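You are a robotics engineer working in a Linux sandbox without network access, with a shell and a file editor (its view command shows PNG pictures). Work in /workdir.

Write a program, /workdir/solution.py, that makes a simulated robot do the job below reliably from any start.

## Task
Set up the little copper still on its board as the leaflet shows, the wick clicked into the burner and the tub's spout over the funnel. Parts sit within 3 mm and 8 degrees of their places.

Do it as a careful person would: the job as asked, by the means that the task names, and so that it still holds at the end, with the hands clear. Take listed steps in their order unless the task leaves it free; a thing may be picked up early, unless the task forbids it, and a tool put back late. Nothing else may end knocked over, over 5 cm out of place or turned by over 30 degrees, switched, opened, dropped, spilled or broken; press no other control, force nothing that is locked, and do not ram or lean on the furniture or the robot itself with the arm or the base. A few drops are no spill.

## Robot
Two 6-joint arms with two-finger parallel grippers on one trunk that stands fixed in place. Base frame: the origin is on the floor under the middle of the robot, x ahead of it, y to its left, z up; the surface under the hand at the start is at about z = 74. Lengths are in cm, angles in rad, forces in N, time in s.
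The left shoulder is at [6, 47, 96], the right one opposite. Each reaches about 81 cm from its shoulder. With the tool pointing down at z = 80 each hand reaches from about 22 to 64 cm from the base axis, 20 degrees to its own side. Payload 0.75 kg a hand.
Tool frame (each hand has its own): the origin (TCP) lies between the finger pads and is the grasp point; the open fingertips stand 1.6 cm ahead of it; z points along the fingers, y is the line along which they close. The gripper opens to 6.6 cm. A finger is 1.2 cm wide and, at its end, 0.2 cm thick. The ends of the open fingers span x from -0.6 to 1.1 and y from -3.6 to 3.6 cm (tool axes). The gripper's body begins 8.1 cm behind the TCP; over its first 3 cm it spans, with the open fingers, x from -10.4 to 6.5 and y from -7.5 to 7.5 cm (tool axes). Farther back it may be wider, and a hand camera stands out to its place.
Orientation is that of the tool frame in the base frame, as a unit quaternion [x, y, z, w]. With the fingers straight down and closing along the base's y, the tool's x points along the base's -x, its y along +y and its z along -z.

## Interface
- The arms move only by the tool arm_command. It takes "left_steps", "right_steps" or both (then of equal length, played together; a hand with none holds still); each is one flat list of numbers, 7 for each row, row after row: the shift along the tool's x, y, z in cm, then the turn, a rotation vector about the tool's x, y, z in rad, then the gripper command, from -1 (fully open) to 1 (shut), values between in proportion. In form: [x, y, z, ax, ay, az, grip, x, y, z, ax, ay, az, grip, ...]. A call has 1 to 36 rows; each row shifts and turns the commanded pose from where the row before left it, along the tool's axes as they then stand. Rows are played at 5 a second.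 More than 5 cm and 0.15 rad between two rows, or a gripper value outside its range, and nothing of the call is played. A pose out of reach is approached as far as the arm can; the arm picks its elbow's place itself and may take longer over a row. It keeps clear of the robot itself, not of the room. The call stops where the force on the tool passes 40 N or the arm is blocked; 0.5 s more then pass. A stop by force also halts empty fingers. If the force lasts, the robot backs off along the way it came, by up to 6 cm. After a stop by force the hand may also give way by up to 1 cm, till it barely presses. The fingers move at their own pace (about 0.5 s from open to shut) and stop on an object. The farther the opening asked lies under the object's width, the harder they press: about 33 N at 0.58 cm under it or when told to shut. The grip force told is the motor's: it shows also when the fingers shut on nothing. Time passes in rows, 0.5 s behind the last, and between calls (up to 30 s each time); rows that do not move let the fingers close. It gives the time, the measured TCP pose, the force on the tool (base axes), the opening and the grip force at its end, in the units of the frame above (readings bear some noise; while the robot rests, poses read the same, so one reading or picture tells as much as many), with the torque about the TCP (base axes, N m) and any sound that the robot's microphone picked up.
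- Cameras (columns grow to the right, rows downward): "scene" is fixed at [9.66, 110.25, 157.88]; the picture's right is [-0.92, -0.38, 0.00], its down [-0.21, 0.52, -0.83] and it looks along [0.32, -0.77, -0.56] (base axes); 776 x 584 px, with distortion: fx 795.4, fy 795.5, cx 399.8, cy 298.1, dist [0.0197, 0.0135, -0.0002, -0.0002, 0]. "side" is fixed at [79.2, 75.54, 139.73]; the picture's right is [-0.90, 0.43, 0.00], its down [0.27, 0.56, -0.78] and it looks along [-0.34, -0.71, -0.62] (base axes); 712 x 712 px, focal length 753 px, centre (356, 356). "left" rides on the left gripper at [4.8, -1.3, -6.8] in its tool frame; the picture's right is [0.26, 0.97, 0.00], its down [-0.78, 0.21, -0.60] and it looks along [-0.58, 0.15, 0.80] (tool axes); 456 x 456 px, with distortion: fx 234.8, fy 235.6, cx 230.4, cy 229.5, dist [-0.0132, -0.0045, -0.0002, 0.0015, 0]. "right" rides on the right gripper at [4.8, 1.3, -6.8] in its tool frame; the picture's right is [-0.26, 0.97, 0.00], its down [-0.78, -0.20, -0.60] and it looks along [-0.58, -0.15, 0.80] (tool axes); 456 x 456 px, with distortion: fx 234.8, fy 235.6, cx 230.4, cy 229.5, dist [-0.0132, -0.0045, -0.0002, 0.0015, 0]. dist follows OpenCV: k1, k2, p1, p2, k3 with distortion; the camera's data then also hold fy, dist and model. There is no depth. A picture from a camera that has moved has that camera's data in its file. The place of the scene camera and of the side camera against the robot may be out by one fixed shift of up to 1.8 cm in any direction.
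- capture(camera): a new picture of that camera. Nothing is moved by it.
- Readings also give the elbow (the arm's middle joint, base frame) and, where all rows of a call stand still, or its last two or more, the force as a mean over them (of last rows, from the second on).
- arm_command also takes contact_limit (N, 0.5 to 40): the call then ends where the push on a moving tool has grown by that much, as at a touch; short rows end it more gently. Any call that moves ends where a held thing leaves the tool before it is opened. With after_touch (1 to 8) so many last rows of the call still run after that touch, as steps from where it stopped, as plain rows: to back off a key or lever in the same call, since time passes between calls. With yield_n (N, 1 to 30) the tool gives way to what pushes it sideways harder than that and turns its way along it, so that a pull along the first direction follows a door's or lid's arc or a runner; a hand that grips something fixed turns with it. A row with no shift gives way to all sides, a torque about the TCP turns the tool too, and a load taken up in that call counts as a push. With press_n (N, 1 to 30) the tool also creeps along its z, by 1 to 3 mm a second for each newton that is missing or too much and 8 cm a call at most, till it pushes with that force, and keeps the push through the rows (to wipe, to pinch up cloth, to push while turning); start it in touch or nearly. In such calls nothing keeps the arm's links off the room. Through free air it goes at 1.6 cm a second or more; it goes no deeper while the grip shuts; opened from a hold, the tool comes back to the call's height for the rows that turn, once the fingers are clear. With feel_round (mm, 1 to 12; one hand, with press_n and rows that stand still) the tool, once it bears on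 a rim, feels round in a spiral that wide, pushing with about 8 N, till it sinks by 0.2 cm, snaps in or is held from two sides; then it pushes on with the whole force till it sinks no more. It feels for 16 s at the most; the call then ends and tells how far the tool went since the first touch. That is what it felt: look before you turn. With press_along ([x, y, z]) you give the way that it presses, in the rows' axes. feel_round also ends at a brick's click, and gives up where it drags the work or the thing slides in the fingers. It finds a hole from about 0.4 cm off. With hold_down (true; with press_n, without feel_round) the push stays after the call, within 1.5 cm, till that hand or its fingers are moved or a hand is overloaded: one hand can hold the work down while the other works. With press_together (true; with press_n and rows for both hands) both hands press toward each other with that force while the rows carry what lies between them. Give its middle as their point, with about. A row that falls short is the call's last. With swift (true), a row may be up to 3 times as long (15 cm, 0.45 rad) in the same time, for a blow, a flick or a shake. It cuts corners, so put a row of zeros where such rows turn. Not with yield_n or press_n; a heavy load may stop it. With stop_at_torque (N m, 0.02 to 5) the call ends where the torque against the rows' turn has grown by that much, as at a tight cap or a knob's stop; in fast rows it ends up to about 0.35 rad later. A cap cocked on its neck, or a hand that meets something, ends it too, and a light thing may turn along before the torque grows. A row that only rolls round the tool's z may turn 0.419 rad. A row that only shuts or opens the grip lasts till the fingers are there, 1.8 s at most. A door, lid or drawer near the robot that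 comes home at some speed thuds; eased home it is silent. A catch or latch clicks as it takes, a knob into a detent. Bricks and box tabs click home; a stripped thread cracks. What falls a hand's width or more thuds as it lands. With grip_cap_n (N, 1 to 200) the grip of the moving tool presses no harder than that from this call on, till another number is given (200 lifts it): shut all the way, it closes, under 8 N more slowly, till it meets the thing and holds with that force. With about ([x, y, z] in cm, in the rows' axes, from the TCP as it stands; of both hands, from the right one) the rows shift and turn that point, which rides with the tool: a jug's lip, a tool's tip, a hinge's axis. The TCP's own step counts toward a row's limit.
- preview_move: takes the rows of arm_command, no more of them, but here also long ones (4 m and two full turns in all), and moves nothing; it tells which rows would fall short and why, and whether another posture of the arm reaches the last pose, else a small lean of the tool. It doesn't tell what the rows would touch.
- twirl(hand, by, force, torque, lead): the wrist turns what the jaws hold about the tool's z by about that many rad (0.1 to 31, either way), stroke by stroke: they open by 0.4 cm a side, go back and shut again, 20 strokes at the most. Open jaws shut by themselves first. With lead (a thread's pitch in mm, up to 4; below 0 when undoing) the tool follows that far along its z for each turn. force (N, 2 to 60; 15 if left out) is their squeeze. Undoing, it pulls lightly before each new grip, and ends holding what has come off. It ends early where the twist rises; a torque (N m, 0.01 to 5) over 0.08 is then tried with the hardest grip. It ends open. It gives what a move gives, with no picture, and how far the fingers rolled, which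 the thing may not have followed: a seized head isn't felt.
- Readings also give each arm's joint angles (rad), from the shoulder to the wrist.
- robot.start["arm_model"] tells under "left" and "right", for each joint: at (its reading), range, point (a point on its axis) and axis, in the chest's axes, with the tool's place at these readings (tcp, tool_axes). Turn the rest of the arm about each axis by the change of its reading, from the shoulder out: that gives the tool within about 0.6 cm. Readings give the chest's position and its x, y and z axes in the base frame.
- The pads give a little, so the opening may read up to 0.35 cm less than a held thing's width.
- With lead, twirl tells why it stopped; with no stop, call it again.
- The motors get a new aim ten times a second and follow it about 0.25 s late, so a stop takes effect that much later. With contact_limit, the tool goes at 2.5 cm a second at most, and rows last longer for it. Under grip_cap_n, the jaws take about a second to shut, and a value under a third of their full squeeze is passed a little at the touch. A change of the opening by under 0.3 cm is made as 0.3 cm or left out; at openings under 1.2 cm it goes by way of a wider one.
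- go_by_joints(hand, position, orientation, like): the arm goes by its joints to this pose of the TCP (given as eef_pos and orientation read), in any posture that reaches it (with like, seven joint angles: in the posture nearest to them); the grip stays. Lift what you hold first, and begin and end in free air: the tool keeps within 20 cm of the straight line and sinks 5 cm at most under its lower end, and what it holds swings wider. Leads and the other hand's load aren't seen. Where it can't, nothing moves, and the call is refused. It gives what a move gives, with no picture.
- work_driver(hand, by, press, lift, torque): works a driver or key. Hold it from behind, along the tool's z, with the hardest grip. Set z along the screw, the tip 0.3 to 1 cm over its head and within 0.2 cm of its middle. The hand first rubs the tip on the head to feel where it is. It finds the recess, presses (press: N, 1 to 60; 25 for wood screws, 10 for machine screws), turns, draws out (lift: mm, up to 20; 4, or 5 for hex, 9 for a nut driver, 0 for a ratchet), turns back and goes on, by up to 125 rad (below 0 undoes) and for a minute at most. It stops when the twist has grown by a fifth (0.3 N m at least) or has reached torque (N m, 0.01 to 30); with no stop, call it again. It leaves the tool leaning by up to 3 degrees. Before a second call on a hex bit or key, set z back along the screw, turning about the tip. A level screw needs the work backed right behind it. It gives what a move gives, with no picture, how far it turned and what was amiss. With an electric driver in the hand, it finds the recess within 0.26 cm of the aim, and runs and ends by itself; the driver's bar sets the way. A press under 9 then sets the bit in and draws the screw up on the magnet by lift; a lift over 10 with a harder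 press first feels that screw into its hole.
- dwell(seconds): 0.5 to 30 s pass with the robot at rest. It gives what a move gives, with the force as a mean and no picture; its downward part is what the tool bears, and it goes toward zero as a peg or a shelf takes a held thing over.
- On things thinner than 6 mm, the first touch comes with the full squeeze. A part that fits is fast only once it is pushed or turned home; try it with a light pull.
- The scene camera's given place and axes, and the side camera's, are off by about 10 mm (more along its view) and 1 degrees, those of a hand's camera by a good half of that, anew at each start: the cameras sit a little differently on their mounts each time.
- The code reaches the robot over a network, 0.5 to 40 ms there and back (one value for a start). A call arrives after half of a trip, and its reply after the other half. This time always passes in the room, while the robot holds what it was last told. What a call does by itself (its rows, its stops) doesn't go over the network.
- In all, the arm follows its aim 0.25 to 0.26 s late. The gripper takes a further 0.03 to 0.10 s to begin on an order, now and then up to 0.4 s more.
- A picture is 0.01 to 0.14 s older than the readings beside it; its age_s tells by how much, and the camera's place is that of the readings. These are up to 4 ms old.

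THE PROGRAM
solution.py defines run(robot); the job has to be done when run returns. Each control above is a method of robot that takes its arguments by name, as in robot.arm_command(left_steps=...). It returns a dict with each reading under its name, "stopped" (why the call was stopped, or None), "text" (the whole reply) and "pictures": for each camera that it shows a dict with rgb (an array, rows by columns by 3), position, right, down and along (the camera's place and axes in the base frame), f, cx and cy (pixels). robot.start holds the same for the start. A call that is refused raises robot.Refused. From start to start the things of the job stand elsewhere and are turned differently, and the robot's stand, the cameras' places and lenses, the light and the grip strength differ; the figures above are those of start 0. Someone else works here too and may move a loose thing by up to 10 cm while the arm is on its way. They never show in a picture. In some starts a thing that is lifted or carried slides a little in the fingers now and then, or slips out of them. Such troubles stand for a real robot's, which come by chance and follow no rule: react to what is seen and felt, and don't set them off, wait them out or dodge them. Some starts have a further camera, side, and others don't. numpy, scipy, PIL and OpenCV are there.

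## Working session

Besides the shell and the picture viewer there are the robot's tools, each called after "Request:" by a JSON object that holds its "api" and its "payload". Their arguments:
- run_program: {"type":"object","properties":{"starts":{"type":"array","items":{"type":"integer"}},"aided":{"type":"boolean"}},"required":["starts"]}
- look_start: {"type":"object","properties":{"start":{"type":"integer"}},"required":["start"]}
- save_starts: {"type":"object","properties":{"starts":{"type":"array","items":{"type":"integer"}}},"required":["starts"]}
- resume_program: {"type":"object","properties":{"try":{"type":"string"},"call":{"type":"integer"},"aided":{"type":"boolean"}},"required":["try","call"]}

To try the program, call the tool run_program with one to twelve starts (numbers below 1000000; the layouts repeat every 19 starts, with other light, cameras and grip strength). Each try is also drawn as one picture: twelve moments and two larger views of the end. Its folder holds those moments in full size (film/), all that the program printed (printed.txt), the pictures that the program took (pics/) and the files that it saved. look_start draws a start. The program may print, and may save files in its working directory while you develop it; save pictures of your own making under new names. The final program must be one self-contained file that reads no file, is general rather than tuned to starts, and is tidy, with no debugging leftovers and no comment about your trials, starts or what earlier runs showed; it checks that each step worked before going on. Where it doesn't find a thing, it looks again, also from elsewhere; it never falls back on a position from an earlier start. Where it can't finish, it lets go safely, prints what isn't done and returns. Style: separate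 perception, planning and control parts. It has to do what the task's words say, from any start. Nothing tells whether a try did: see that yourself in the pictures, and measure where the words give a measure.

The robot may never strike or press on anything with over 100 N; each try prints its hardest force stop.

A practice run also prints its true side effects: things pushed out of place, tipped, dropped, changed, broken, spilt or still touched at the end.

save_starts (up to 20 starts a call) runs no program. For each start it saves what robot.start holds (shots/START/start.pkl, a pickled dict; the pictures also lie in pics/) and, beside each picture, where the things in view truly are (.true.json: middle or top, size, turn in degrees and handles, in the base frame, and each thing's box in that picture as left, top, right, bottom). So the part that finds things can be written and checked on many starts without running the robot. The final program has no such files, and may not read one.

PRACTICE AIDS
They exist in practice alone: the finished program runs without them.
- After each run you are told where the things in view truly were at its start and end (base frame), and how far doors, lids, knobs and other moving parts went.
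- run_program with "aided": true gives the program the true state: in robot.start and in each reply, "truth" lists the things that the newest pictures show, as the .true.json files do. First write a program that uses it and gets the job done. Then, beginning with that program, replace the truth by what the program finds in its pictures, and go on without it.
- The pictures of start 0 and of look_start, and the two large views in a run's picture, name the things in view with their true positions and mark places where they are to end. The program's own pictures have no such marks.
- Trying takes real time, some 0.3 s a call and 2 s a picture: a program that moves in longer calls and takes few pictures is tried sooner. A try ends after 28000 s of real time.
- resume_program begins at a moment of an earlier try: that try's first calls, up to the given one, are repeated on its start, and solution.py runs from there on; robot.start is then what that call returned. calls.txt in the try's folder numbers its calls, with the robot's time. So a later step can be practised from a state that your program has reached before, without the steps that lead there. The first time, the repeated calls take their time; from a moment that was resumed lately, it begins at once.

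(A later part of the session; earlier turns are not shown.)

```bash
cd /workdir && cat src/d_picture.py src/e_belief.py src/f_tracker.py
```

```text
# =====================================================================================
# Perception: pictures, and where a model's edges lie in them
# =====================================================================================

EDGE_COLOURS = np.array([[0.33, 0.33, 0.33], [0.75, -0.75, 0.0], [0.3, 0.3, -0.6]], np.float32)


class Picture:
    def __init__(self, side, data):
        self.side = side
        self.arms = {}
        self.rgb = np.asarray(data["rgb"])
        self.size = np.array(self.rgb.shape[1::-1])
        self.focal = np.array([data["f"], data.get("fy", data["f"])])
        self.centre = np.array([data["cx"], data["cy"]])
        self.dist = np.array(data.get("dist", np.zeros(5)), float)
        u, _, v = np.linalg.svd(np.c_[data["right"], data["down"], data["along"]])
        self.told = pose(data["position"], u @ v)
        self.contrast = cv2.GaussianBlur(self.rgb.astype(np.float32) @ EDGE_COLOURS.T, (0, 0), 0.5)

    def project(self, view, points):
        """Pixels of points for a camera at pose view; those out of the lens's range land far outside."""
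        local = (np.asarray(points) - view[:3, 3]) @ view[:3, :3]
        x, y = np.moveaxis(local[..., :2] / np.maximum(local[..., 2:], 1e-3), -1, 0)
        r2 = x * x + y * y
        k1, k2, p1, p2, k3 = self.dist
        gain = 1 + r2 * (k1 + r2 * (k2 + r2 * k3))
        bent = np.stack([x * gain + 2 * p1 * x * y + p2 * (r2 + 2 * x * x),
                         y * gain + 2 * p2 * x * y + p1 * (r2 + 2 * y * y)], -1)
        return np.where(((r2 < 3) & (local[..., 2] > 0.5))[..., None], bent * self.focal + self.centre, -1e4)

    def rays(self, view, pixels):
        matrix = np.array([[self.focal[0], 0, self.centre[0]], [0, self.focal[1], self.centre[1]], [0, 0, 1]])
        flat = cv2.undistortPoints(np.asarray(pixels, float).reshape(-1, 1, 2), matrix, self.dist).reshape(-1, 2)
        return unit(np.c_[flat, np.ones(len(flat))]) @ view[:3, :3].T

    def holds(self, pixels, border=3):
        return ((pixels > border) & (pixels < self.size - 1 - border)).all(-1)

    def edge_strength(self, pixels, normals, offsets):
        """The colour's slope across each edge point, at these offsets along its normal."""
        spots = pixels[:, None] + offsets[:, None] * normals[:, None]
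        along = normals[:, None, ::-1] * [1, -1]
        slope = 0
        for side in (-1.3, 0, 1.3):
            for sign in (-1, 1):
                at = (spots + side * along + sign * 0.6 * normals[:, None]).astype(np.float32)
                slope = slope + sign * cv2.remap(self.contrast, at, None, cv2.INTER_CUBIC,
                                                 borderMode=cv2.BORDER_REPLICATE)
        return np.linalg.norm(slope, axis=-1) / 3.6

    @cached_property
    def tints(self):
        """At half size: each pixel's redness, blueness and brightness, as logarithms against the table's."""
        logs = np.log(cv2.resize(self.rgb.astype(np.float32), None, fx=0.5, fy=0.5, interpolation=cv2.INTER_AREA) + 12)
        tints = logs @ np.array([[1, 0, 1 / 3], [-1, -1, 1 / 3], [0, 1, 1 / 3]], np.float32)
        green = -cv2.blur(tints[..., :2], (5, 5)).max(-1)
        return tints - np.median(tints[green >= np.percentile(green, 85)], axis=0)

    @cached_property
    def paints(self):
        """At half size: the log-likelihood of each paint at each pixel."""
        result = {}
        for paint, clusters in PAINTS.items():
            density = sum((1 + (((self.tints - row[:3]) / row[3:]) ** 2).sum(-1) / 8) ** -5.5 / np.prod(row[3:])
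                          for row in np.array(clusters, np.float32))
            result[paint] = np.log(density / len(clusters) + 0.02)
        return result

    @cached_property
    def table_top(self):
        """At half size: the convex hull of the table's colour."""
        green = cv2.erode((self.paints["table"] > 5).astype(np.uint8), np.ones((5, 5)))
        return cv2.fillConvexPoly(green, cv2.convexHull(cv2.findNonZero(green)), 1) > 0 if green.any() else green > 0

    @cached_property
    def edge_maps(self):
        """For eight directions of the normal: how clearly an edge runs through each pixel, from 0 to 1."""
        slopes = np.stack([cv2.Sobel(self.contrast, -1, *order) for order in ((1, 0), (0, 1))], -1) / 8
        normals = rot_z(np.arange(8) * np.pi / 8)[:, :2, 0].T.astype(np.float32)
        across = np.sqrt(((slopes @ normals) ** 2).sum(2))
        clear = np.maximum(across - np.roll(across, 4, axis=-1), 0)
        return clear / (clear + 5)

    def edge_nearness(self, pixels, normals, radius):
        """For sets of edge points: how clear an edge with the same normal lies within about radius pixels."""
        size = 2 * int(radius) + 1
        maps = cv2.GaussianBlur(cv2.dilate(self.edge_maps, np.ones((size, size))), (0, 0), 0.3 + radius / 2)
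        x, y = np.moveaxis(np.clip(pixels + 0.5, 0, self.size - 1).astype(int), -1, 0)
        return np.where(self.holds(pixels, 0), maps[y, x, np.round(heading(normals) * 8 / np.pi).astype(int) % 8], 0.3)


class Outline:
    """The visible edge points of the wanted bodies; each body is a list of solids with a pose.

    moves tells how each point's pixel follows seven numbers for each wanted body: its shift, its turn,
    and by how many pixels it looks fatter than it is. rates is the part of that along the point's normal.
    """

    def __init__(self, picture, view, bodies, wanted, step=4.0):
        self.picture = picture
        eye, focal = view[:3, 3], picture.focal[0]
        solids = [(solid, place @ solid.place) for shape, place in bodies.values() for solid in shape]
        found = []
        for index, name in enumerate(wanted):
            shape, body_place = bodies[name]
            for number, solid in enumerate(shape):
                place = body_place @ solid.place
                offset = apply(place, solid.middle) - eye
                distance = np.linalg.norm(offset)
                if offset @ view[:3, 2] < 0.55 * distance - solid.reach:
                    continue
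                for points, tangents, outward, contour in solid.edges(apply(inverse(place), eye), step * distance / focal):
                    found.append(np.c_[apply(place, points), tangents @ place[:3, :3].T, outward @ place[:3, :3].T,
                                       contour, np.full((len(points), 2), (index, number))])
        table = np.vstack(found + [np.zeros((0, 12))])
        table = table[picture.holds(picture.project(view, table[:, :3]))]
        sight = table[:, :3] + 0.03 * table[:, 6:9] - eye
        table = table[cast(solids, eye, unit(sight))[0] > np.linalg.norm(sight, axis=1) - 0.12]
        points = table[:, :3]
        pixels = picture.project(view, points)
        slopes = np.stack([picture.project(view, points + 0.01 * axis) - pixels for axis in np.eye(3)], -1) / 0.01
        normals = unit(np.einsum("nij,nj->ni", slopes, table[:, 3:6]))[:, ::-1] * [1, -1]
        normals *= np.where(np.einsum("ni,nij,nj->n", normals, slopes, table[:, 6:9]) < 0, -1, 1)[:, None]
        contour = table[:, 9] > 0
        keep = ~self._crowded(pixels, normals, contour, step)
        self.pixels, self.normals, self.contour = pixels[keep], normals[keep], contour[keep]
        self.body, self.solid = table[keep, 10].astype(int), table[keep, 11].astype(int)
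        levers = points[keep] - np.array([bodies[name][1][:3, 3] for name in wanted])[self.body]
        slopes = np.concatenate([slopes[keep], np.cross(levers[:, None], slopes[keep]),
                                 (self.normals * self.contour[:, None])[..., None]], -1)
        owner = self.body[:, None] == np.arange(len(wanted))
        self.moves = (slopes[:, :, None] * owner[:, None, :, None]).reshape(len(slopes), 2, 7 * len(wanted))
        self.rates = np.einsum("ni,nik->nk", self.normals, self.moves)

    @staticmethod
    def _crowded(pixels, normals, contour, step):
        """Creases that run so close beside another edge that the picture blurs the two into one."""
        crowded = np.zeros(len(pixels), bool)
        if len(pixels):
            a, b = cKDTree(pixels).query_pairs(step, output_type="ndarray").T
            gap = np.abs(((pixels[a] - pixels[b]) * normals[a]).sum(1))
            close = (np.abs((normals[a] * normals[b]).sum(1)) > 0.9) & (gap > 0.5) & (gap < 2.5)
            crowded[a[close]] = crowded[b[close]] = True
        return crowded & ~contour

    def candidates(self, reach, count=4):
        """For each point: the offsets of the strongest picture edges along its normal, and their worth."""
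        if not len(self.pixels):
            return np.zeros((0, count)), np.zeros((0, count))
        offsets = np.arange(-reach - 0.5, reach + 0.6, 0.5)
        strength = self.picture.edge_strength(self.pixels, self.normals, offsets)
        left, middle, right = strength[:, :-2], strength[:, 1:-1], strength[:, 2:]
        peak = np.where((middle > left) & (middle >= right), middle, 0)
        where = offsets[1:-1] + 0.25 * (left - right) / np.minimum(left + right - 2 * middle, -1e-6) * (peak > 0)
        best = np.argsort(-peak, axis=1)[:, :count]
        peak, where = np.take_along_axis(peak, best, 1), np.take_along_axis(where, best, 1)
        worth = peak ** 2 / (peak ** 2 + 4.0 ** 2) * np.sqrt(peak / (peak[:, :1] + 1e-6))
        return where, worth * np.where(self.contour, 1.0, 0.6)[:, None]


def soft_match(where, worth, moved, blur):
    """Each point's likely edge offset, and its weight, once the points have moved by so many pixels."""
    likely = worth * np.exp(-0.5 * ((where - moved[:, None]) / blur) ** 2)
    total = likely.sum(1)
    return (likely * where).sum(1) / (total + 1e-9), total / (total + 0.25)

# =====================================================================================
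# Perception: one Kalman filter for the arms' true shape, the cameras' mounts and the things' poses
# =====================================================================================


class Belief:
    """A tree of frames: things ride on the table (None), on a hand (its side's name) or on another thing."""

    SHOULDER = (0.6, 0.6, 0.5, 0.006, 0.006, 0.006)
    OFFSETS = (0.008, 0.01, 0.012, 0.03, 0.03, 0.03)
    SLACK = np.array([1.5, 2.5, 2.5, 3.5, 3.5, 3.5]) * 1e-3
    MOUNT = (0.5, 0.5, 0.6, 0.009, 0.009, 0.009)

    def __init__(self):
        self.value, self.parent, self.block, self.shape = {}, {}, {}, {}
        self.joints = {}
        self.cov = np.zeros((0, 0))

    def branch(self):
        """A copy to try something on."""
        other = copy(self)
        other.__dict__ = {key: item.copy() for key, item in self.__dict__.items()}
        return other

    def adopt(self, other):
        self.__dict__ = other.__dict__

    def put(self, name, value, spread, parent=None):
        """Sets a frame anew; spread is its uncertainty along and about its own axes."""
        if name not in self.block:
            self.block[name] = slice(len(self.cov), len(self.cov) + 6)
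            self.cov = np.pad(self.cov, (0, 6))
        self.value[name], self.parent[name] = value, parent
        self.cov[self.block[name]] = self.cov[:, self.block[name]] = 0
        self.loosen(name, spread)

    def loosen(self, name, spread, axes=np.eye(6)):
        self.cov[self.block[name], self.block[name]] += (axes * np.square(spread)) @ axes.T

    def add_arm(self, side, joints, mount):
        self.joints[side] = joints
        self.put((side, "shoulder"), Linkage.nominal(side).base, self.SHOULDER)
        self.put((side, "offsets"), np.zeros(6), self.OFFSETS)
        self.put((side, "slack"), np.zeros(6), self.SLACK)
        self.put((side, "camera"), mount, self.MOUNT, side)

    def add_thing(self, name, place, spread, parent=None):
        self.put(name, inverse(self.pose(parent)) @ place, spread, parent)
        self.shape[name] = SHAPES[name]

    def move_arm(self, side, joints, width):
        """The joints' slack changes the more, the farther they turn."""
        kept = np.exp(-np.abs(joints - self.joints[side]) / 0.25)
        block = self.block[side, "slack"]
        self.value[side, "slack"] = self.value[side, "slack"] * kept
        self.cov[block] *= kept[:, None]
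        self.cov[:, block] *= kept
        self.loosen((side, "slack"), self.SLACK * np.sqrt(1 - kept ** 2))
        self.joints[side] = joints
        for sign, shape in FINGERS.items():
            self.put((side, sign), pose((0, sign * width / 2, 0)), (0, 0.02, 0, 0, 0, 0), side)
            self.shape[side, sign] = shape

    def recall(self, picture):
        """Puts the arms as they stood for this picture."""
        for side, (joints, width) in picture.arms.items():
            self.move_arm(side, joints, width)

    def forget(self, name):
        self.shape.pop(name, None)

    def hand_over(self, name, parent):
        """Lets a thing ride on another frame from now on."""
        place, block = self.pose(name), self.block[name]
        change = np.eye(len(self.cov))
        change[block] = inverse(adjoint(place[:3, 3], place[:3, :3])) @ (self.slopes(name) - self.slopes(parent))
        self.cov = change @ self.cov @ change.T
        self.value[name], self.parent[name] = inverse(self.pose(parent)) @ place, parent

    def linkage(self, side):
        return replace(Linkage.nominal(side), base=self.value[side, "shoulder"],
                       offsets=self.value[side, "offsets"] + self.value[side, "slack"])

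    def pose(self, name):
        if name in SIDES:
            return self.linkage(name).tool(self.joints[name])
        return pose() if name is None else self.pose(self.parent[name]) @ self.value[name]

    def root(self, name):
        """The hand that carries a thing, or else the thing on the table that does."""
        return name if self.parent.get(name) is None else self.root(self.parent[name])

    def things(self):
        return [name for name in self.shape if name in SHAPES]

    def bodies(self):
        """Everything that can hide something or be in the way, as shapes with poses."""
        bodies = {name: (shape, self.pose(name)) for name, shape in self.shape.items()}
        for side in SIDES:
            frames = self.linkage(side).frames(self.joints[side])
            bodies.update({(side, "upper"): (LIMB, frames[1]), (side, "fore"): (LIMB, frames[2]),
                           (side, "palm"): (PALMS[side], frames[5])})
        return bodies

    def slopes(self, name):
        """How a frame's twist follows from a change of the filter's state."""
        if name is None:
            return np.zeros((6, len(self.cov)))
        if name in SIDES:
            result = self.slopes((name, "shoulder"))
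            for part in ("offsets", "slack"):
                result[:, self.block[name, part]] = self.linkage(name).twists(self.joints[name])
            return result
        result, place = self.slopes(self.parent[name]), self.pose(name)
        result[:, self.block[name]] = adjoint(place[:3, 3], place[:3, :3])
        return result

    def relative(self, name, other):
        """How a frame's step against another frame follows from a change of the state."""
        return inverse(adjoint(self.pose(name)[:3, 3])) @ (self.slopes(name) - self.slopes(other))

    def doubt(self, name, other):
        """The standard deviation of a frame's origin against another frame, in its worst direction."""
        slopes = self.relative(name, other)[:3]
        return np.sqrt(np.linalg.eigvalsh(slopes @ self.cov @ slopes.T)[-1])

    def learn(self, slopes, noise, weights, pull):
        """Takes in a measurement of slopes @ state + noise, given in information form."""
        reach = self.cov @ slopes.T
        gain = reach @ inverse(np.eye(len(slopes)) + weights @ (slopes @ reach + noise))
        self.cov = self.cov - gain @ weights @ reach.T
        self.cov = (self.cov + self.cov.T) / 2
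        state = gain @ pull
        for name, value in self.value.items():
            step = state[self.block[name]]
            self.value[name] = value + step if value.ndim == 1 else value @ nudged(pose(), step)


class Fit:
    """Lays the edges of some bodies onto a picture's, as far as the belief's doubts allow."""

    NOISE = np.array([0.015, 0.015, 0.015, 0.002, 0.002, 0.002, 0.3])
    FEWEST = 12

    def __init__(self, belief, picture, names):
        self.belief, self.picture = belief, picture
        camera = (picture.side, "camera")
        self.view = belief.pose(camera)
        self.bodies = {name: body for name, body in belief.bodies().items() if name != (picture.side, "palm")}
        self.names, self.scores = list(names), {}
        self.outline = self._outline(np.zeros(7 * len(names)))
        if len(self.outline.pixels) < self.FEWEST:
            return
        self.slopes = np.vstack([np.pad(belief.relative(name, camera), ((0, 1), (0, 0))) for name in names])
        self.noise = np.diag(np.tile(self.NOISE ** 2, len(names)))
        self.spread = self.slopes @ belief.cov @ self.slopes.T + self.noise
        self.steps = self._search()
        for blur in (2.2, 1.4, 0.9):
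            self._refine(blur)
        for index, name in enumerate(names):
            own = (self.outline.body == index) & self.outline.contour
            if own.sum() >= self.FEWEST:
                self.scores[name] = self.weight[own].mean() / 0.8

    def _outline(self, steps):
        moved = {name: (self.bodies[name][0], nudged(self.bodies[name][1], step[:6]))
                 for name, step in zip(self.names, steps.reshape(-1, 7))}
        return Outline(self.picture, self.view, {**self.bodies, **moved}, self.names)

    def _search(self):
        """Tries many likely steps, then ever finer changes of the best ones."""
        outline, dice = self.outline, np.random.default_rng(0)
        values, vectors = np.linalg.eigh(self.spread)
        root = vectors * np.sqrt(np.maximum(values, 0))
        _, sizes, axes = np.linalg.svd(outline.rates @ root / np.sqrt(len(outline.rates)), full_matrices=False)
        if sizes[0] < 1.0:
            return np.zeros(len(root))
        root, sizes = root @ axes[sizes > 0.5].T, sizes[sizes > 0.5]
        some = dice.permutation(len(outline.pixels))[:250]
        moves = (outline.moves[some] @ root).reshape(-1, len(sizes)).T
        trials = 1.3 * dice.normal(size=(2000, len(sizes)))
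        for radius in np.geomspace(np.clip(sizes[0] / 3, 1.5, 6), 0.8, 7):
            pixels = outline.pixels[some] + (trials @ moves).reshape(len(trials), -1, 2)
            nearness = self.picture.edge_nearness(pixels, outline.normals[some], radius).mean(1)
            best = trials[np.argsort(0.5 * (trials ** 2).sum(1) - 70 * nearness)[:50]]
            trials = np.repeat(best, 12, axis=0)
            trials = np.r_[best, trials + np.minimum(0.7 * radius / sizes, 0.6) * dice.normal(size=trials.shape)]
        return root @ best[0]

    def _refine(self, blur):
        self.outline = self._outline(self.steps)
        where, worth = self.outline.candidates(round(2.5 * blur + 1))
        drawn = self.outline.rates @ (self.steps * np.tile([1, 1, 1, 1, 1, 1, 0], len(self.names)))
        for _ in range(4):
            target, self.weight = soft_match(where, worth, self.outline.rates @ self.steps - drawn, blur)
            self.target = target + drawn
            weights, pull = self._information(self.weight / blur ** 2)
            self.steps = self.spread @ np.linalg.solve(np.eye(len(pull)) + weights @ self.spread, pull)

    def _information(self, weight):
        weighted = self.outline.rates.T * weight
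        return weighted @ self.outline.rates, weighted @ self.target

    def commit(self, least=0.6):
        """Teaches the belief what the bodies show that fit well enough; returns their names."""
        good = [name for name, score in self.scores.items() if score >= least]
        if good:
            used = np.isin(self.outline.body, [self.names.index(name) for name in good])
            self.belief.learn(self.slopes, self.noise, *self._information(self.weight * used))
        return good
```

```bash
cd /workdir && cat src/g_finder.py src/h_space.py src/i_plans.py src/j_arm.py
```

```text
# =====================================================================================
# Perception: finding a thing whose pose is unknown, first by its colours, then by its edges
# =====================================================================================


class Sought:
    """A thing with whatever rides on it, and about a hundred spots on it with their paints."""

    def __init__(self, belief, name):
        self.names = [name] + [other for other in belief.things() if other != name and belief.root(other) == name]
        self.shape = list(SHAPES[name])
        for rider in self.names[1:]:
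            self.shape += placed(SHAPES[rider], inverse(belief.pose(name)) @ belief.pose(rider))
        spacings = np.array([0.3 + solid.reach / 20 for solid in self.shape])
        skins = [skin_of([solid], spacing) for solid, spacing in zip(self.shape, spacings)]
        areas = [len(skin) for skin in skins] * spacings ** 2
        dice = np.random.default_rng(0)
        spots = [(point, solid.paint) for solid, skin, share in zip(self.shape, skins, areas / areas.sum())
                 for point in dice.permutation(skin)[:int(min(7, 50 / len(skins)) + 80 * share)]]
        self.spots, self.paints = (np.array(column) for column in zip(*spots))
        self.middle = self.spots.mean(0)
        self.extent = np.linalg.norm(self.spots - self.middle, axis=1).mean()


def resting_poses(name):
    """The ways in which a part may stand or lie on the table: one for each side of its profile's hull."""
    hull = ConvexHull(skin_of(SHAPES[name], 0.2)[:, 1:].round(1))
    long = np.linalg.norm(np.diff(hull.points[hull.simplices], axis=1), axis=-1)[:, 0] > 0.7
    tilts = wrap(-np.pi / 2 - heading(hull.equations[long]))
    return on_table(name, rot_about(0, thinned((tilts if name in KEYED else np.abs(tilts))[:, None], 0.2)[:, 0]))


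def on_table(name, turns):
    return pose(np.outer(TABLE - (skin_of(SHAPES[name], 0.3) @ turns[:, 2].T).min(0), UP), turns)


class Clues:
    """What a picture's colours show that the known things do not explain."""

    def __init__(self, belief, picture, sought):
        belief.recall(picture)
        self.picture, self.sought, self.view = picture, sought, belief.pose((picture.side, "camera"))
        solids = [(solid, place @ solid.place) for name, (shape, place) in belief.bodies().items()
                  if name != (picture.side, "palm") for solid in shape]
        eye, (columns, rows) = self.view[:3, 3], picture.size // 4
        rays = picture.rays(self.view, grid(np.arange(rows), np.arange(columns))[:, ::-1] * 4 + 1.5)
        depth, which = cast(solids, eye, rays)
        ground = (eye + rays * (eye[2] - TABLE) / np.maximum(-rays[:, 2:], 1e-3))[:, :2]
        outside = ((ground < TABLE_SPAN[0]) | (ground > TABLE_SPAN[1])).any(1)
        depth[outside & ~picture.table_top[::2, ::2].ravel()] = 0

        def widened(values):
            wide = cv2.dilate(values.reshape(rows, columns).astype(np.float32), np.ones((3, 3)))
            return cv2.resize(wide, picture.tints.shape[1::-1], interpolation=cv2.INTER_NEAREST)

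        self.depth = -widened(-np.minimum(depth, 1e3))
        shown = np.array([solid.paint for solid, _ in solids] + ["table"])[which]
        explained = np.maximum(picture.paints["table"], np.max(list(picture.paints.values()), axis=0) - 4)
        for paint in set(shown):
            explained = np.maximum(explained, np.where(widened(shown == paint), picture.paints[paint], -9))
        kinds, self.kind = np.unique(sought.paints, return_inverse=True)
        gains = [cv2.GaussianBlur(np.clip((picture.paints[paint] - explained) / 3, -1, 1), (0, 0), 0.6) for paint in kinds]
        self.main = gains[self.kind[0]]
        gains = [gain if paint == "table" else np.maximum(gain, np.minimum(self.main, 0.4))
                 for gain, paint in zip(gains, kinds)]
        window = (int(2.2 * sought.extent * picture.focal[0] / (eye[2] - TABLE)) | 1,) * 2
        self.gains = np.array([gain - gain.clip(0) * cv2.blur(gain.clip(0), window) for gain in gains])

    def guesses(self, rests, count, dice):
        """Poses that put some spot of the thing onto a pixel of its main paint."""
        pixels = np.argwhere((self.gains[self.kind[0]] > 0.3) & (self.depth > 8))[:, ::-1] * 2 + 0.5
        if not len(pixels):
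            return np.zeros((0, 4, 4))
        rays = self.picture.rays(self.view, dice.choice(pixels, count))
        poses = pose(rotation=rot_z(dice.uniform(0, 2 * np.pi, count))) @ dice.choice(rests, count)
        spots = apply(poses, dice.choice(self.sought.spots, (count, 1)))[:, 0]
        return shifted(poses, self.view[:3, 3] + rays * (spots[:, 2:] - self.view[2, 3]) / rays[:, 2:] - spots)

    def weigh(self, poses):
        """For each pose: the mean gain of the thing's spots, and the share of them in plain view."""
        points = apply(poses, self.sought.spots)
        pixels = self.picture.project(self.view, points)
        x, y = np.moveaxis(np.clip(pixels, 0, self.picture.size - 1).astype(int) // 2, -1, 0)
        plain = self.picture.holds(pixels) & (np.linalg.norm(points - self.view[:3, 3], axis=-1) < self.depth[y, x] + 1)
        return np.array([(self.gains[self.kind, y, x] * plain).mean(-1), plain.mean(-1)])

    def spill(self, place):
        """The share of the thing's outline beyond which its paint goes on."""
        outline = Outline(self.picture, self.view, {None: (self.sought.shape, place)}, [None])
        pixels = outline.pixels + 2.9 * outline.normals
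        if not len(pixels):
            return 0.0
        solids = [(solid, place @ solid.place) for solid in self.sought.shape]
        x, y = pixels.T.astype(int) // 2
        counted = (cast(solids, self.view[:3, 3], self.picture.rays(self.view, pixels))[1] < 0) & (self.depth[y, x] > 8)
        return (self.main[y, x] > 0.3)[counted].sum() / (counted.sum() + 3)


@dataclass
class Find:
    """A pose that was checked against the pictures, and the belief that follows if it is taken."""
    mark: float
    place: np.ndarray
    spread: tuple
    belief: Belief


class Finder:
    """Looks for one thing in some pictures."""

    STANDING, LYING, LOOSE = (0.8, 0.8, 0.01, 0.002, 0.002, 0.1), (0.5, 0.5, 0.08, 0.08, 0.08, 0.3), (0.5,) * 3 + (0.3,) * 3

    def __init__(self, belief, pictures, name):
        self.name, self.pictures, self.sought = name, pictures, Sought(belief, name)
        self.belief, self.dice = belief, np.random.default_rng(0)
        self.clues = self._clues(belief, [])

    def _clues(self, belief, known):
        belief = belief.branch()
        belief.shape.update({name: [] for name in self.sought.names} | {self.name: known})
        if self.name not in belief.value:
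            belief.forget(self.name)
        return [Clues(belief, picture, self.sought) for picture in self.pictures]

    def _fill(self, poses):
        gain, plain = sum(clues.weigh(poses) for clues in self.clues)
        return gain / (plain + 0.5)

    def _distinct(self, poses, spacing, count):
        """The best of the poses that lie at least spacing apart."""
        fills = self._fill(poses)
        poses = poses[np.argsort(-fills)[:(fills > -0.1).sum()]]
        centres = apply(poses, self.sought.middle[None])[:, 0]
        return poses[np.isin(centres[:, 0], thinned(centres, spacing)[:count, 0])][:count]

    def finds(self, rests, spread, count=5):
        """The few poses that suit the colours best, each checked."""
        poses = np.vstack([clues.guesses(rests, 2400 // len(self.clues), self.dice) for clues in self.clues])
        possible = ((poses[:, :2, 3] > (23, -64)) & (poses[:, :2, 3] < (76, 74))).all(1)
        if self.name != "leaflet" and "leaflet" in self.belief.shape:
            across, behind, _ = apply(inverse(self.belief.pose("leaflet")), poses[:, :3, 3]).T
            possible &= (behind < -1.5) | (np.abs(across) > 26)
        best = self._distinct(poses[possible], 1.5, 2 * count)
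        if not len(best):
            return []
        free, size, middle = spread == self.LOOSE, self.sought.extent, self.sought.middle
        for scale in np.geomspace(0.3 * size, 0.15, 6):
            steps = self.dice.normal(size=(len(best), 40, 6)) * scale * [1, 1, free, free / size, free / size, 1 / size]
            steps[:, :8] = np.outer(np.arange(8) * np.pi / 4, np.eye(6)[5])
            trials = nudged((best @ pose(middle)).repeat(40, 0), steps.reshape(-1, 6)) @ pose(-middle)
            best = trials.reshape(-1, 40, 4, 4)[np.arange(len(best)), self._fill(trials).reshape(-1, 40).argmax(1)]
        return [self.check(place, spread) for place in self._distinct(best, 1.0, count)]

    def check(self, place, spread):
        """Fits a pose to the edges in the clearest pictures."""
        belief = self.belief.branch()
        belief.add_thing(self.name, place, np.zeros(6))
        belief.loosen(self.name, spread, np.kron(np.eye(2), place[:3, :3].T))
        plain = np.array([clues.weigh(place[None])[1, 0] for clues in self.clues])
        marks, weights = [0.0], [0.03]
        for index in np.argsort(-plain)[:min(4, (plain > 0.2).sum())]:
            clues = self.clues[index]
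            belief.recall(clues.picture)
            fit = Fit(belief, clues.picture, self.sought.names)
            fit.commit()
            seen = clues.view @ inverse(belief.pose((clues.picture.side, "camera"))) @ belief.pose(self.name)
            gain, share = clues.weigh(seen[None])[:, 0]
            if fit.scores:
                marks.append(np.mean(list(fit.scores.values())) + 0.3 * gain / (share + 0.01) - 0.5 * clues.spill(seen))
                weights.append(share)
        return Find(np.average(marks, weights=weights) - 0.03 * (spread == self.LOOSE), belief.pose(self.name), spread, belief)

    def attitudes(self, find):
        """Checks every way of lying at the place of a find, on the table or on something low."""
        rests = resting_poses(self.name)
        poses = [pose(rotation=rot_z(turn)) @ rest for rest in rests
                 for turn in np.arange(0, 6.2, 0.63 if abs(rest[2, 2]) < 0.98 else 7)]
        shifts = apply(find.place, self.sought.middle) - apply(np.array(poses), self.sought.middle[None])[:, 0]
        finds = [self.check(shifted(place, shift * (1, 1, 0)), self.LYING) for place, shift in zip(poses, shifts)]
        finds += [self.check(shifted(place, shift), self.LOOSE) for place, shift in zip(poses, shifts) if shift[2] > 0.4]
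        best = max(finds, key=lambda other: other.mark)
        return [best, self.check(best.place, self.LOOSE)]

    def all_finds(self, tipped):
        finds = self.finds(pose(TABLE * UP)[None], self.STANDING)
        if self.name in IN_HOLDER and "holder" in self.belief.shape:
            finds.append(self.check(self.belief.pose("holder") @ pose(IN_HOLDER[self.name]), self.STANDING))
        if self.name == "wick" or (tipped and self.name in SEATS):
            anyhow = on_table(self.name, Rotation.random(200, random_state=0).as_matrix())
            finds += self.finds(resting_poses(self.name), self.LYING, 3)
            finds += self.finds(shifted(anyhow, np.outer(np.linspace(0, 1.5, 200), UP)), self.LOOSE, 3)
            if finds:
                finds += self.attitudes(max(finds, key=lambda find: find.mark))
        return finds

    def best_turn(self, find):
        """With the thing's main solid taken as known, its other solids tell how it is turned."""
        middle = pose(apply(find.place, self.sought.shape[0].middle))
        poses = middle @ pose(rotation=rot_z(np.arange(0, 360, 3) * DEG)) @ inverse(middle) @ find.place
        gain, plain = sum(clues.weigh(poses) for clues in self._clues(find.belief, self.sought.shape[:1]))
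        fills = gain / (plain.max() + 0.5)
        finds = {index: self.check(poses[index], find.spread) for index in {0, 60, fills.argmax()}}
        return finds[max(finds, key=lambda index: finds[index].mark + fills[index])]


def find_things(belief, pictures, names, tipped=False):
    """Finds things that look alike, each in a place of its own, and tells the belief; returns their marks."""
    finders = [Finder(belief, pictures, name) for name in names]
    choices = [finder.all_finds(tipped) for finder in finders]
    spots = [[pose((*find.place[:2, 3], TABLE)) for find in finds if find.mark > 0.85] for finds in choices]
    for index, (finder, finds) in enumerate(zip(finders, choices)):
        finds += [finder.check(spot, Finder.STANDING) for spot in sum(spots[:index] + spots[index + 1:], [])]
        choices[index] = sorted([find for find in finds if find.mark > 0.4], key=lambda find: -find.mark)[:12] + [None]

    def worth(choice):
        finds = [find for find in choice if find]
        return sum(find.mark for find in finds) - sum(np.linalg.norm(a.place[:3, 3] - b.place[:3, 3]) < 3
                                                      for a, b in combinations(finds, 2))

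    marks = {}
    for name, find in zip(names, max(product(*choices), key=worth)):
        find = find and Finder(belief, pictures, name).best_turn(find)
        if find and find.mark > 0.7:
            belief.adopt(find.belief)
            marks[name] = find.mark
    return marks

# =====================================================================================
# Planning: free space and routes through it
# =====================================================================================

CRUISE = TABLE + 10.5


def other_side(side):
    return SIDES[side == "left"]


@cache
def hand_points(side):
    """Points on a shut hand, which finger each moves with, and the room it needs: more, the farther from the tips."""
    found = []
    for sign, shape in [(0, PALMS[side]), *FINGERS.items()]:
        points = skin_of(shape, 0.3)
        points = points[np.argsort(-points[:, 2], kind="stable")]
        points = thinned(points, np.clip(0.3 + 0.17 * (1.6 - points[:, 2]), 0.3, 1.9))
        found.append(np.c_[points, np.full(len(points), sign), np.clip(0.11 * (1.6 - points[:, 2]), 0.1, 1.4)])
    table = np.vstack(found)
    return table[:, :3], table[:, 3], table[:, 4]


@cache
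def part_points(name):
    return skin_of(SHAPES[name], 0.9)


class Space:
    """The room around one arm. The other arm is left out, unless its joints are listed in others."""

    ARM_MARGIN = 2.5

    def __init__(self, belief, side, others=(), skip=()):
        self.side, self.linkage = side, belief.linkage(side)
        self.load = [apply(belief.value[name], part_points(name)) for name in belief.things() if belief.parent[name] == side]
        self.obstacles = [(PLATFORM, pose(), 1.0)]
        self.obstacles += [(SHAPES[name], belief.pose(name), 1.5 * (name == "leaflet")) for name in belief.things()
                           if belief.root(name) not in SIDES and name not in skip]
        other = other_side(side)
        for joints in others:
            moved = belief.branch()
            moved.joints[other] = joints
            self.obstacles += [(*body, self.ARM_MARGIN) for name, body in moved.bodies().items()
                               if name[0] == other or moved.root(name) == other]

    def points(self, joints, opening, loaded):
        """For each row of joints: points on the arm, and the room that each needs."""
        hand, signs, pads = hand_points(self.side)
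        hand = np.vstack([hand + np.outer(signs, (0, opening / 2, 0))] + (self.load if loaded else []))
        frames = self.linkage.frames(joints)
        limb = np.outer(np.arange(0, 31, 3.0), UP)
        points = np.concatenate([apply(frames[5], hand), apply(frames[2], limb)], axis=1)
        return points, np.r_[pads, np.full(len(hand) - len(pads), 0.3), np.full(len(limb), 5.0)]

    def lowest(self, joints, opening, loaded=True):
        return self.points(joints, opening, loaded)[0][..., 2].min(1)

    def clearance(self, joints, opening, loaded=True, floor=TABLE):
        """For each row of joints: the room to spare, up to 2 cm."""
        points, pads = self.points(joints, opening, loaded)
        flat, pads = points.reshape(-1, 3), np.tile(pads, len(points))
        spare = np.minimum(flat[:, 2] - np.maximum(TABLE + pads, floor), 2.0)
        squares = (flat ** 2).sum(1)
        for shape, place, margin in self.obstacles:
            middles = np.array([apply(place @ solid.place, solid.middle) for solid in shape])
            centre = middles[0]
            reach = (np.linalg.norm(middles - centre, axis=1) + [solid.reach for solid in shape]).max()
            close = np.flatnonzero(squares - 2 * flat @ centre + centre @ centre < (reach + margin + pads + 2) ** 2)
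            for solid, middle in zip(shape, middles):
                near = close[np.linalg.norm(flat[close] - middle, axis=1) < solid.reach + margin + pads[close] + spare[close]]
                if len(near):
                    distance = solid.distance(apply(inverse(place @ solid.place), flat[near]))
                    spare[near] = np.minimum(spare[near], distance - pads[near] - margin)
        return spare.reshape(len(points), -1).min(1)

    def route(self, start, goal, opening):
        """Waypoints from start to goal that keep above the loose things, and wide of the rest."""
        ends = np.array([start, goal])
        end_points = self.linkage.tool(ends)[:, :3, 3]
        end_spare = np.minimum(self.clearance(ends, opening, floor=CRUISE - 2), 1.5) - 0.2

        def spare(joints):
            away = np.linalg.norm(self.linkage.tool(joints)[:, None, :3, 3] - end_points, axis=-1)
            wanted = np.minimum((end_spare + 0.2 * away).min(1), 1.5)
            return self.clearance(joints, opening, floor=CRUISE - 2) - wanted

        @cache
        def passable(a, b):
            return spare(np.linspace(nodes[a], nodes[b], int(effort(nodes[a], nodes[b]) / 0.035) + 3)).min() > 0

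        nodes = ends
        if passable(0, 1):
            return [goal]
        nodes = np.r_[ends, self._stations(start, goal, spare)]
        lengths = effort(nodes[:, None], nodes) + 0.25
        for _ in range(250):
            before = dijkstra(lengths, indices=0, return_predecessors=True)[1]
            if before[1] < 0:
                break
            chain = [1]
            while chain[0]:
                chain.insert(0, before[chain[0]])
            blocked = next((pair for pair in zip(chain, chain[1:]) if not passable(*pair)), None)
            if blocked is None:
                return list(nodes[chain[1:]])
            lengths[blocked] = np.inf
        raise Trouble(f"no free way for the {self.side} arm")

    def _stations(self, start, goal, spare):
        """Free postures beside the straight way, mostly above it and nearer to the shoulder."""
        dice = np.random.default_rng(0)
        shares = np.clip(dice.uniform(-0.3, 1.3, (400, 1)), 0, 1)
        tools = self.linkage.tool(start + shares * (goal - start))
        inward = unit((self.linkage.base[:3, 3] - tools[:, :3, 3]) * (1, 1, 0))
        shifts = dice.uniform(0, 1, (400, 1)) * inward + np.outer(dice.uniform(-0.1, 1.2, 400), UP)
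        joints = self.linkage.solve(shifted(tools, (shifts + 0.3 * dice.normal(size=(400, 3))) * dice.uniform(3, 22, (400, 1))))
        joints = joints[self.linkage.room(joints) > 0.02][:150]
        return joints[spare(joints) > 0][:36] if len(joints) else joints


def effort(a, b):
    """A distance between postures."""
    return np.linalg.norm((a - b) * (1, 1, 0.8, 0.35, 0.4, 0.25), axis=-1)

# =====================================================================================
# Planning: how to hold a part, where to set it down on the way, and from where to look
# =====================================================================================

HOVER = 2.5
PITCHES = np.array([0, 10, 20, 28, 36, 44, 52, 60, -15, -30, -45]) * DEG
BEARINGS = np.arange(0, 360, 10) * DEG


def upright(place):
    return place[2, 2] > 0.97


def approach_opening(name):
    hold = HOLDS[name]
    return min(OPEN, hold.width + (1.4 if hold.wall else 2.0))


def release_opening(name):
    return min(OPEN, HOLDS[name].width + 1.2)


def grip_pose(name, pitch, wall, bearing):
    """The tool's pose in a part's frame; wall tells on which side a part is taken that is held by its wall."""
    hold, axes = HOLDS[name], tool_axes(bearing, pitch)
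    height = hold.tip + hold.reach * np.cos(pitch) + 0.5 * np.abs(np.sin(pitch))
    contact = (hold.x, 0, 0) + np.multiply.outer(height, UP) + np.expand_dims(wall * hold.radius, -1) * axes[..., 1]
    return pose(contact - axes @ (0.19, 0, 1.6 - hold.reach), axes)


@dataclass
class Column:
    """A hand's upright way down to a part's pose; rise is how far above that it starts."""
    side: str
    tool: np.ndarray
    rise: float


class Grips:
    """For one pose of a part: what each grip costs, by hand, pitch, wall and bearing."""

    def __init__(self, belief, name, place, depth=0.0):
        self.name, self.place = name, place
        self.walls = (-1, 1) if HOLDS[name].wall else (0,)
        layout = (len(PITCHES), len(self.walls), len(BEARINGS))
        pitch, wall, bearing = grid(PITCHES, self.walls, BEARINGS).T
        tools = place @ grip_pose(name, pitch, wall, bearing)
        lowest = apply(place, part_points(name))[:, 2].min()
        self.rise = max(CRUISE - lowest, depth + HOVER + 1)
        costs, postures = zip(*[self._rate(belief, side, tools, depth) for side in SIDES])
        awkward = ((pitch - 0.4) / 0.6) ** 2 + 1.5 * (pitch < 0) + 8 * np.abs(tools[:, 2, 1])
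        self.tools = tools.reshape(*layout, 4, 4)
        self.costs = (np.array(costs) + awkward).reshape(2, *layout)
        self.joints = np.array(postures).reshape(2, *layout, 6)

    def _rate(self, belief, side, tools, depth):
        belief = belief.branch()
        belief.add_thing(self.name, self.place, np.zeros(6))
        space = Space(belief, side)
        levels = [space.linkage.solve(shifted(tools, height * UP)) for height in (0, self.rise / 2, self.rise)]
        room = np.min([space.linkage.room(joints) for joints in levels], axis=0)
        steady = np.abs(levels[0] - levels[2]).max(1) < 1.3
        spare = np.where((room > 0.03) & steady & (tools[:, 2, 2] < -0.3) & (np.abs(tools[:, 2, 1]) < 0.35), 1.0, -1.0)
        opening = release_opening(self.name) if depth else approach_opening(self.name)
        own = Space(belief, side)
        own.obstacles = [(SHAPES[self.name], self.place, 0.0)]
        for joints, fingers, around in [(levels[0], opening, space), (levels[0], HOLDS[self.name].width + 0.6, own),
                                        (levels[1], opening, space), (levels[2], opening, space)]:
            free = spare > 0
            if free.any():
                found = around.clearance(joints[free], fingers)
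                spare[free] = np.minimum(spare[free], found if around is space else np.where(found > 0, 1, -1))
        twist = 0.15 * (levels[0][:, 3] ** 2 + levels[0][:, 5] ** 2)
        cost = 6 * np.maximum(0.45 - spare, 0) + 12 * np.maximum(0.28 - room, 0) + twist
        return np.where(spare > 0, cost, np.inf), levels[0]


def best_transfer(start, goal):
    """The cheapest grip that suits both poses, as its cost and two columns; a round part may turn on the way."""
    costs = start.costs[..., None] + goal.costs[..., None, :]
    costs = costs + 0.4 * effort(start.joints[..., None, :], goal.joints[..., None, :, :])
    if start.name in KEYED:
        costs = np.where(np.eye(len(BEARINGS), dtype=bool), costs, np.inf)
    side, pitch, wall, first, second = np.unravel_index(costs.argmin(), costs.shape)
    return (costs.min(), Column(SIDES[side], start.tools[pitch, wall, first], start.rise),
            Column(SIDES[side], goal.tools[pitch, wall, second], goal.rise))

# =====================================================================================
# Control: driving the soft joints
# =====================================================================================


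class Arm:
    """Plays moves as rows of arm_command, leading each joint by the lag that its friction causes."""

    ROW_SHIFT, ROW_TURN = 4.6, 0.14
    BAND = np.array([2.7, 19, 7, 2, 2, 2]) * 1e-3

    def __init__(self, robot, side):
        self.robot, self.side, self.linkage = robot, side, Linkage.nominal(side)
        self.grip, self.way = -1.0, np.zeros(6)
        self.sag = np.array([0, -10, 0, 0, 0, 0]) * 1e-3
        self.take(robot.start)
        self.aim = self.linkage.tool(self.joints - self.lag(self.joints, 0))

    def take(self, reply):
        self.reply = reply
        self.joints = np.array(reply[self.side + "_joint angles"])[[0, 1, 3, 4, 5, 6]]
        self.width = reply[self.side + "_gripper_width"]

    @property
    def aim_joints(self):
        return self.linkage.solve(self.aim)

    def lag(self, joints, way):
        """How far from its aim each joint comes to rest, after moving this way."""
        stretch = 30 * (np.sin(joints[..., 1] + Linkage.BEND) + np.sin(joints[..., 1] + joints[..., 2]))
        return self.sag - way * self.BAND + np.multiply.outer(stretch, [0, 0.0007, 0, 0, 0, 0])

    def restate_aim(self):
        """Tells the robot its aim outright, since rows count from an aim that a stop may have changed."""
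        self.take(self.robot.go_by_joints(hand=self.side, position=self.aim[:3, 3].tolist(),
                                          orientation=Rotation.from_matrix(self.aim[:3, :3]).as_quat().tolist(),
                                          like=np.insert(self.aim_joints, 2, 0).tolist()))

    def rows_through(self, aims):
        rows = []
        for aim in aims:
            step = inverse(self.aim) @ aim
            shift, turn = step[:3, 3].round(2), rot_log(step[:3, :3]).round(5)
            rows.append([*shift.tolist(), *turn.tolist(), self.grip])
            self.aim = self.aim @ pose(shift, rot_exp(turn))
        return rows

    def rows_to(self, joints, pace=1.0):
        start = self.aim_joints
        for count in range(1, 400):
            aims = self.linkage.tool(np.linspace(start, joints, count + 1))
            steps = inverse(aims[:-1]) @ aims[1:]
            if max(np.linalg.norm(steps[:, :3, 3], axis=1).max() / self.ROW_SHIFT,
                   np.linalg.norm(rot_log(steps[:, :3, :3]), axis=1).max() / self.ROW_TURN) < pace:
                break
        return self.rows_through(aims[1:])

    def send(self, rows, **options):
        for first in range(0, len(rows), 36):
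            steps = [number for row in rows[first:first + 36] for number in row]
            self.take(self.robot.arm_command(**{self.side + "_steps": steps}, **options))
            if self.reply["stopped"] or "out of reach" in self.reply["text"]:
                reason = self.reply["stopped"] or "out of reach"
                self.way = np.zeros(6)
                self.aim = self.linkage.tool(self.joints - self.lag(self.joints, 0))
                self.restate_aim()
                raise Trouble(f"the {self.side} arm stopped: {reason}")

    def follow(self, path, pace=1.0):
        """Moves the joints' readings along a path through free air."""
        path = np.array(path)
        steps = np.diff(np.r_[[self.joints], path], axis=0)
        ways = np.clip(steps / (0.25 * self.BAND), -1, 1)
        self.send([row for aim in path - self.lag(path, ways) for row in self.rows_to(aim, pace)])
        self.way = ways[-1]
        surprise = self.joints - self.aim_joints - self.lag(self.joints, self.way)
        self.sag = self.sag + np.abs(self.way) * [0.3, 0.7, 0.7, 0.2, 0.2, 0.2] * surprise

    def inch(self, shift, **options):
        """A short shift that keeps the tool's axes; a big joint that turns back first takes up its lag."""
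        step = self.linkage.solve(shifted(self.linkage.tool(self.joints), shift)) - self.joints
        way = np.where(np.abs(step) > 0.0004, np.sign(step), self.way)
        lead = (way - self.way) * self.BAND * [1, 1, 1, 0, 0, 0]
        self.way = way
        rows = self.rows_through([self.linkage.tool(self.aim_joints + lead)]) if lead.any() else []
        count = int(np.linalg.norm(shift) / 0.4) + 1
        self.send(rows + self.rows_through(shifted(self.aim, np.linspace(0, shift, count + 1)[1:])), **options)

    def set_opening(self, opening, force=200.0):
        self.grip = float(np.clip(1 - 2 * opening / OPEN, -1, 1))
        self.send([[0, 0, 0, 0, 0, 0, self.grip]], grip_cap_n=force)
```

```bash
cd /workdir && cat solution.py dev/load.py dev/util.py dev/t5.py dev/t7.py dev/both.sh dev/all.sh; ls start0/pics runs/016_start19 runs
```

```text
exec(open('/workdir/dev/load.py').read())
def run(robot):
    A={h:Arm(robot,h) for h in SIDES}; S=[]
    def shot(a):
        r=robot.capture(camera=a.side)
        S.append(dict(side=a.side,pic=r['pictures'][a.side],truth=r.get('truth'),joints={h:A[h].joints for h in SIDES},width={h:A[h].width for h in SIDES}))
    def go(a,x,y,z,b,p): a.follow([a.linkage.solve(pose((x,-a.linkage.sign*y,z),tool_axes(a.linkage.sign*b,p)),a.joints)])
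    for a in A.values():
        a.restate_aim(); go(a,32,40,103,0,.1)
    for a in A.values():
        for (x,y,b,p,w) in ((37,42,0,-.17,6.6),(37,14,0.1,-.17,3.5),(49,14,0.2,.28,6.6),(50,42,0,.26,1.0)):
            a.grip=1-2*w/OPEN; go(a,x,y,101,b,p); shot(a)
        a.grip=-1.; go(a,32,40,103,0,.1)
    r=robot.capture(camera='scene')
    pickle.dump(dict(start=robot.start,shots=S,last=r),open('survey.pkl','wb'))
import glob,sys,pickle,os,time
for _f in sorted(glob.glob('/workdir/src/*.py')):
    exec(compile(open(_f).read(),_f,'exec'))
np.set_printoptions(precision=1,suppress=True,linewidth=170)
exec(open('/workdir/dev/load.py').read())
sys.path.insert(0,'/workdir/dev')
from sheet import sheet
SHORT={'plug':'wick'}
def truth_poses(T):
    out={}
    for t in T:
        n=t['name'].split()[-1]; n=SHORT.get(n,n)
        if n not in SHAPES: continue
        c=np.array(t['centre']); R=rot_z(t['yaw']*DEG); p=np.r_[c[:2],t['foot_top_z'][0]]
        if n=='tub': p=p-2.1*R[:,0]
        if n=='leaflet': p=p-9.65*R[:,1]; p[2]=74
        if n=='wick' and t['tilt']: R=R@rot_y(-t['tilt']*DEG); p=c-1.3*R[:,2]
        out[n]=pose(p,R)
    return out
def draw(pic,o,centre=None,half=228,zoom=1.4,gain=1.,r=12):
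    im=cv2.convertScaleAbs(pic.rgb[...,::-1].copy(),alpha=gain)
    if centre is None: centre=pic.size/2
    M=np.array([[-zoom,0,zoom*(half+centre[0])],[0,-zoom,zoom*(half+centre[1])]],float)
    im=cv2.warpAffine(im,M,(int(2*half*zoom),)*2,flags=cv2.INTER_CUBIC)
    if o is not None:
      for p,c in zip(o.pixels,o.contour):
        q=M[:,:2]@p+M[:,2]
        if (q>-5).all() and (q<2*half*zoom+5).all(): cv2.circle(im,tuple((q*16).astype(int).tolist()),r,(255,255,0) if c else (255,0,255),-1,cv2.LINE_AA,4)
    return im
def overlay(B,pic,names=None,**k):
    bodies={n:b for n,b in B.bodies().items() if n!=(pic.side,'palm')}
    return draw(pic,Outline(pic,B.pose((pic.side,'camera')),bodies,names or list(B.shape)),**k)
def jr(r,h): return np.array(r[h+'_joint angles'])[[0,1,3,4,5,6]]
def load_survey(path):
    D=pickle.load(open(path,'rb')); st=D['start']; B=Belief(); M={}
    for h in SIDES:
        M[h]=inverse(Linkage.nominal(h).tool(jr(st,h)))@Picture(h,st['pictures'][h]).told; B.add_arm(h,jr(st,h),M[h]); B.move_arm(h,jr(st,h),6.6)
    for s in D['shots']:
        h=s['side']; s['P']=Picture(h,s['pic']); s['joints'][h]=Linkage.nominal(h).solve(s['P'].told@inverse(M[h]))
    def at(s):
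        for h in SIDES: B.move_arm(h,s['joints'][h],s['width'][h])
    for s in D['shots'][1:]+D['shots'][:1]:
        at(s); h=s['side']; f=Fit(B,s['P'],[(h,1),(h,-1)])
        if min(f.scores.values())>.85: f.commit()
    T={}
    for s in [st]+D['shots']: T.update(truth_poses(s['truth']))
    return D,B,at,T
def prep(k):
    D,B,at,T=load_survey(f'/workdir/runs/016_start{k}/survey.pkl'); pics=[]
    for s in D['shots']: s['P'].arms={h:(s['joints'][h],s['width'][h]) for h in SIDES}; pics.append(s['P'])
    return B,pics,T
exec(open('/workdir/dev/util.py').read())
ORDER=[(n,) for n in 'board holder leaflet boiler tub trivet pillar coil helmet burner flask'.split()]+[('thermometer','sieve','funnel'),('wick',)]
if sys.argv[2]=='19': print([(int(round(angle_between(r[:3,2],UP)/DEG)),round(float(r[2,3])-74,1)) for r in resting_poses('wick')])
for k in map(int,sys.argv[2:]):
    D,B,at,T=load_survey(f'/workdir/runs/016_start{k}/survey.pkl'); pics=[]; t0=time.time(); line=''
    for s in D['shots']: s['P'].arms={h:(s['joints'][h],s['width'][h]) for h in SIDES}; pics.append(s['P'])
    B.add_thing('holder',pose(),np.zeros(6)); B.add_thing('pipe',pose(IN_HOLDER['pipe']),(.08,.08,.05,.015,.01,.01),'holder')
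    for g in ORDER:
      marks=find_things(B,pics,g)
      for n in g:
        if n not in marks: print(k,n,'NOT FOUND'); continue
        e=difference(B.pose(n),T[n]); eb=difference(B.pose('board'),T['board'])
        if n=='wick': e[:3]=apply(B.pose(n),[0,0,1.3])-apply(T[n],[0,0,1.3]); e[5]=angle_between(B.pose(n)[:3,2],T[n][:3,2])
        bad=np.linalg.norm(e[:3]-eb[:3])>1.2 or (n in('board','holder','pipe','tub','leaflet','wick') and abs(e[5])>.1)
        line+=' %s %d'%(n[:3],100*marks[n])
        if bad: print(k,n.ljust(8),'err',e[:3],int(e[5]/DEG),int(angle_between(B.pose(n)[:3,2],UP)/DEG))
    print(k,line,round(time.time()-t0),flush=True)
exec(open('/workdir/dev/util.py').read())
import json
def world(k):
    st=pickle.load(open(f'/workdir/shots/{k}/start.pkl','rb')); T={}
    for f in glob.glob(f'/workdir/shots/{k}/**/*.true.json',recursive=True):
        j=json.load(open(f)); T.update(truth_poses(j if isinstance(j,list) else j['things']))
    B=Belief()
    for h in SIDES:
        q=Linkage.nominal(h).solve(pose((30,-38*Linkage.nominal(h).sign,103),tool_axes(0,.1)))
        B.add_arm(h,q,inverse(Linkage.nominal(h).tool(jr(st,h)))@Picture(h,st['pictures'][h]).told); B.move_arm(h,q,6.6)
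    for n,p in T.items(): B.add_thing(n,p,np.zeros(6))
    return B,T
if __name__=='__main__':
  for k in map(int,sys.argv[2:]):
    B,T=world(k); t0=time.time(); line=''
    for n,seat in SEATS.items():
        goal=B.pose(seat.base)@pose(seat.offset)
        if n in T:
            a=Grips(B,n,B.pose(n)); b=Grips(B,n,goal,seat.depth); c,c1,c2=best_transfer(a,b)
            line+=' %s %s'%(n[:3],'%s%d:%.1f'%(c1.side[0],round(angle_between(-c2.tool[:3,2],UP)/DEG),c) if np.isfinite(c) else 'XX(%s>%s)'%tuple(''.join(h[0] for h,x in zip(SIDES,g.costs) if np.isfinite(x).any()) for g in (a,b)))
        B.add_thing(n,goal,np.zeros(6))
    print(k,line,round(time.time()-t0),flush=True)
export OMP_NUM_THREADS=1; (python $1 q 19 20 21 22 23 > /tmp/a.txt 2>&1 &  python $1 q 24 25 26 27 28 > /tmp/b.txt 2>&1; wait); cat /tmp/a.txt /tmp/b.txt
export OMP_NUM_THREADS=1; (python $1 q 0 1 2 3 4 5 6 7 8 9 > /tmp/a.txt 2>&1 &  python $1 q 10 11 12 13 14 15 16 17 18 > /tmp/b.txt 2>&1; wait); cat /tmp/a.txt /tmp/b.txt
runs:
002_start0
003_start0
004_start12
005_start10
006_start0
007_start0
008_start0
009_start0
010_start0
011_start0
012_start0
013_start0
014_start0
015_start0
016_start19
016_start20
016_start21
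016_start22
016_start23
016_start24
016_start25
016_start26
016_start27
016_start28

runs/016_start19:
calls.txt
film
film.png
pics
printed.txt
solution.py
survey.pkl

start0/pics:
000_left.json
000_left.png
000_right.json
000_right.png
000_scene.json
000_scene.png
000_side.json
000_side.png
```

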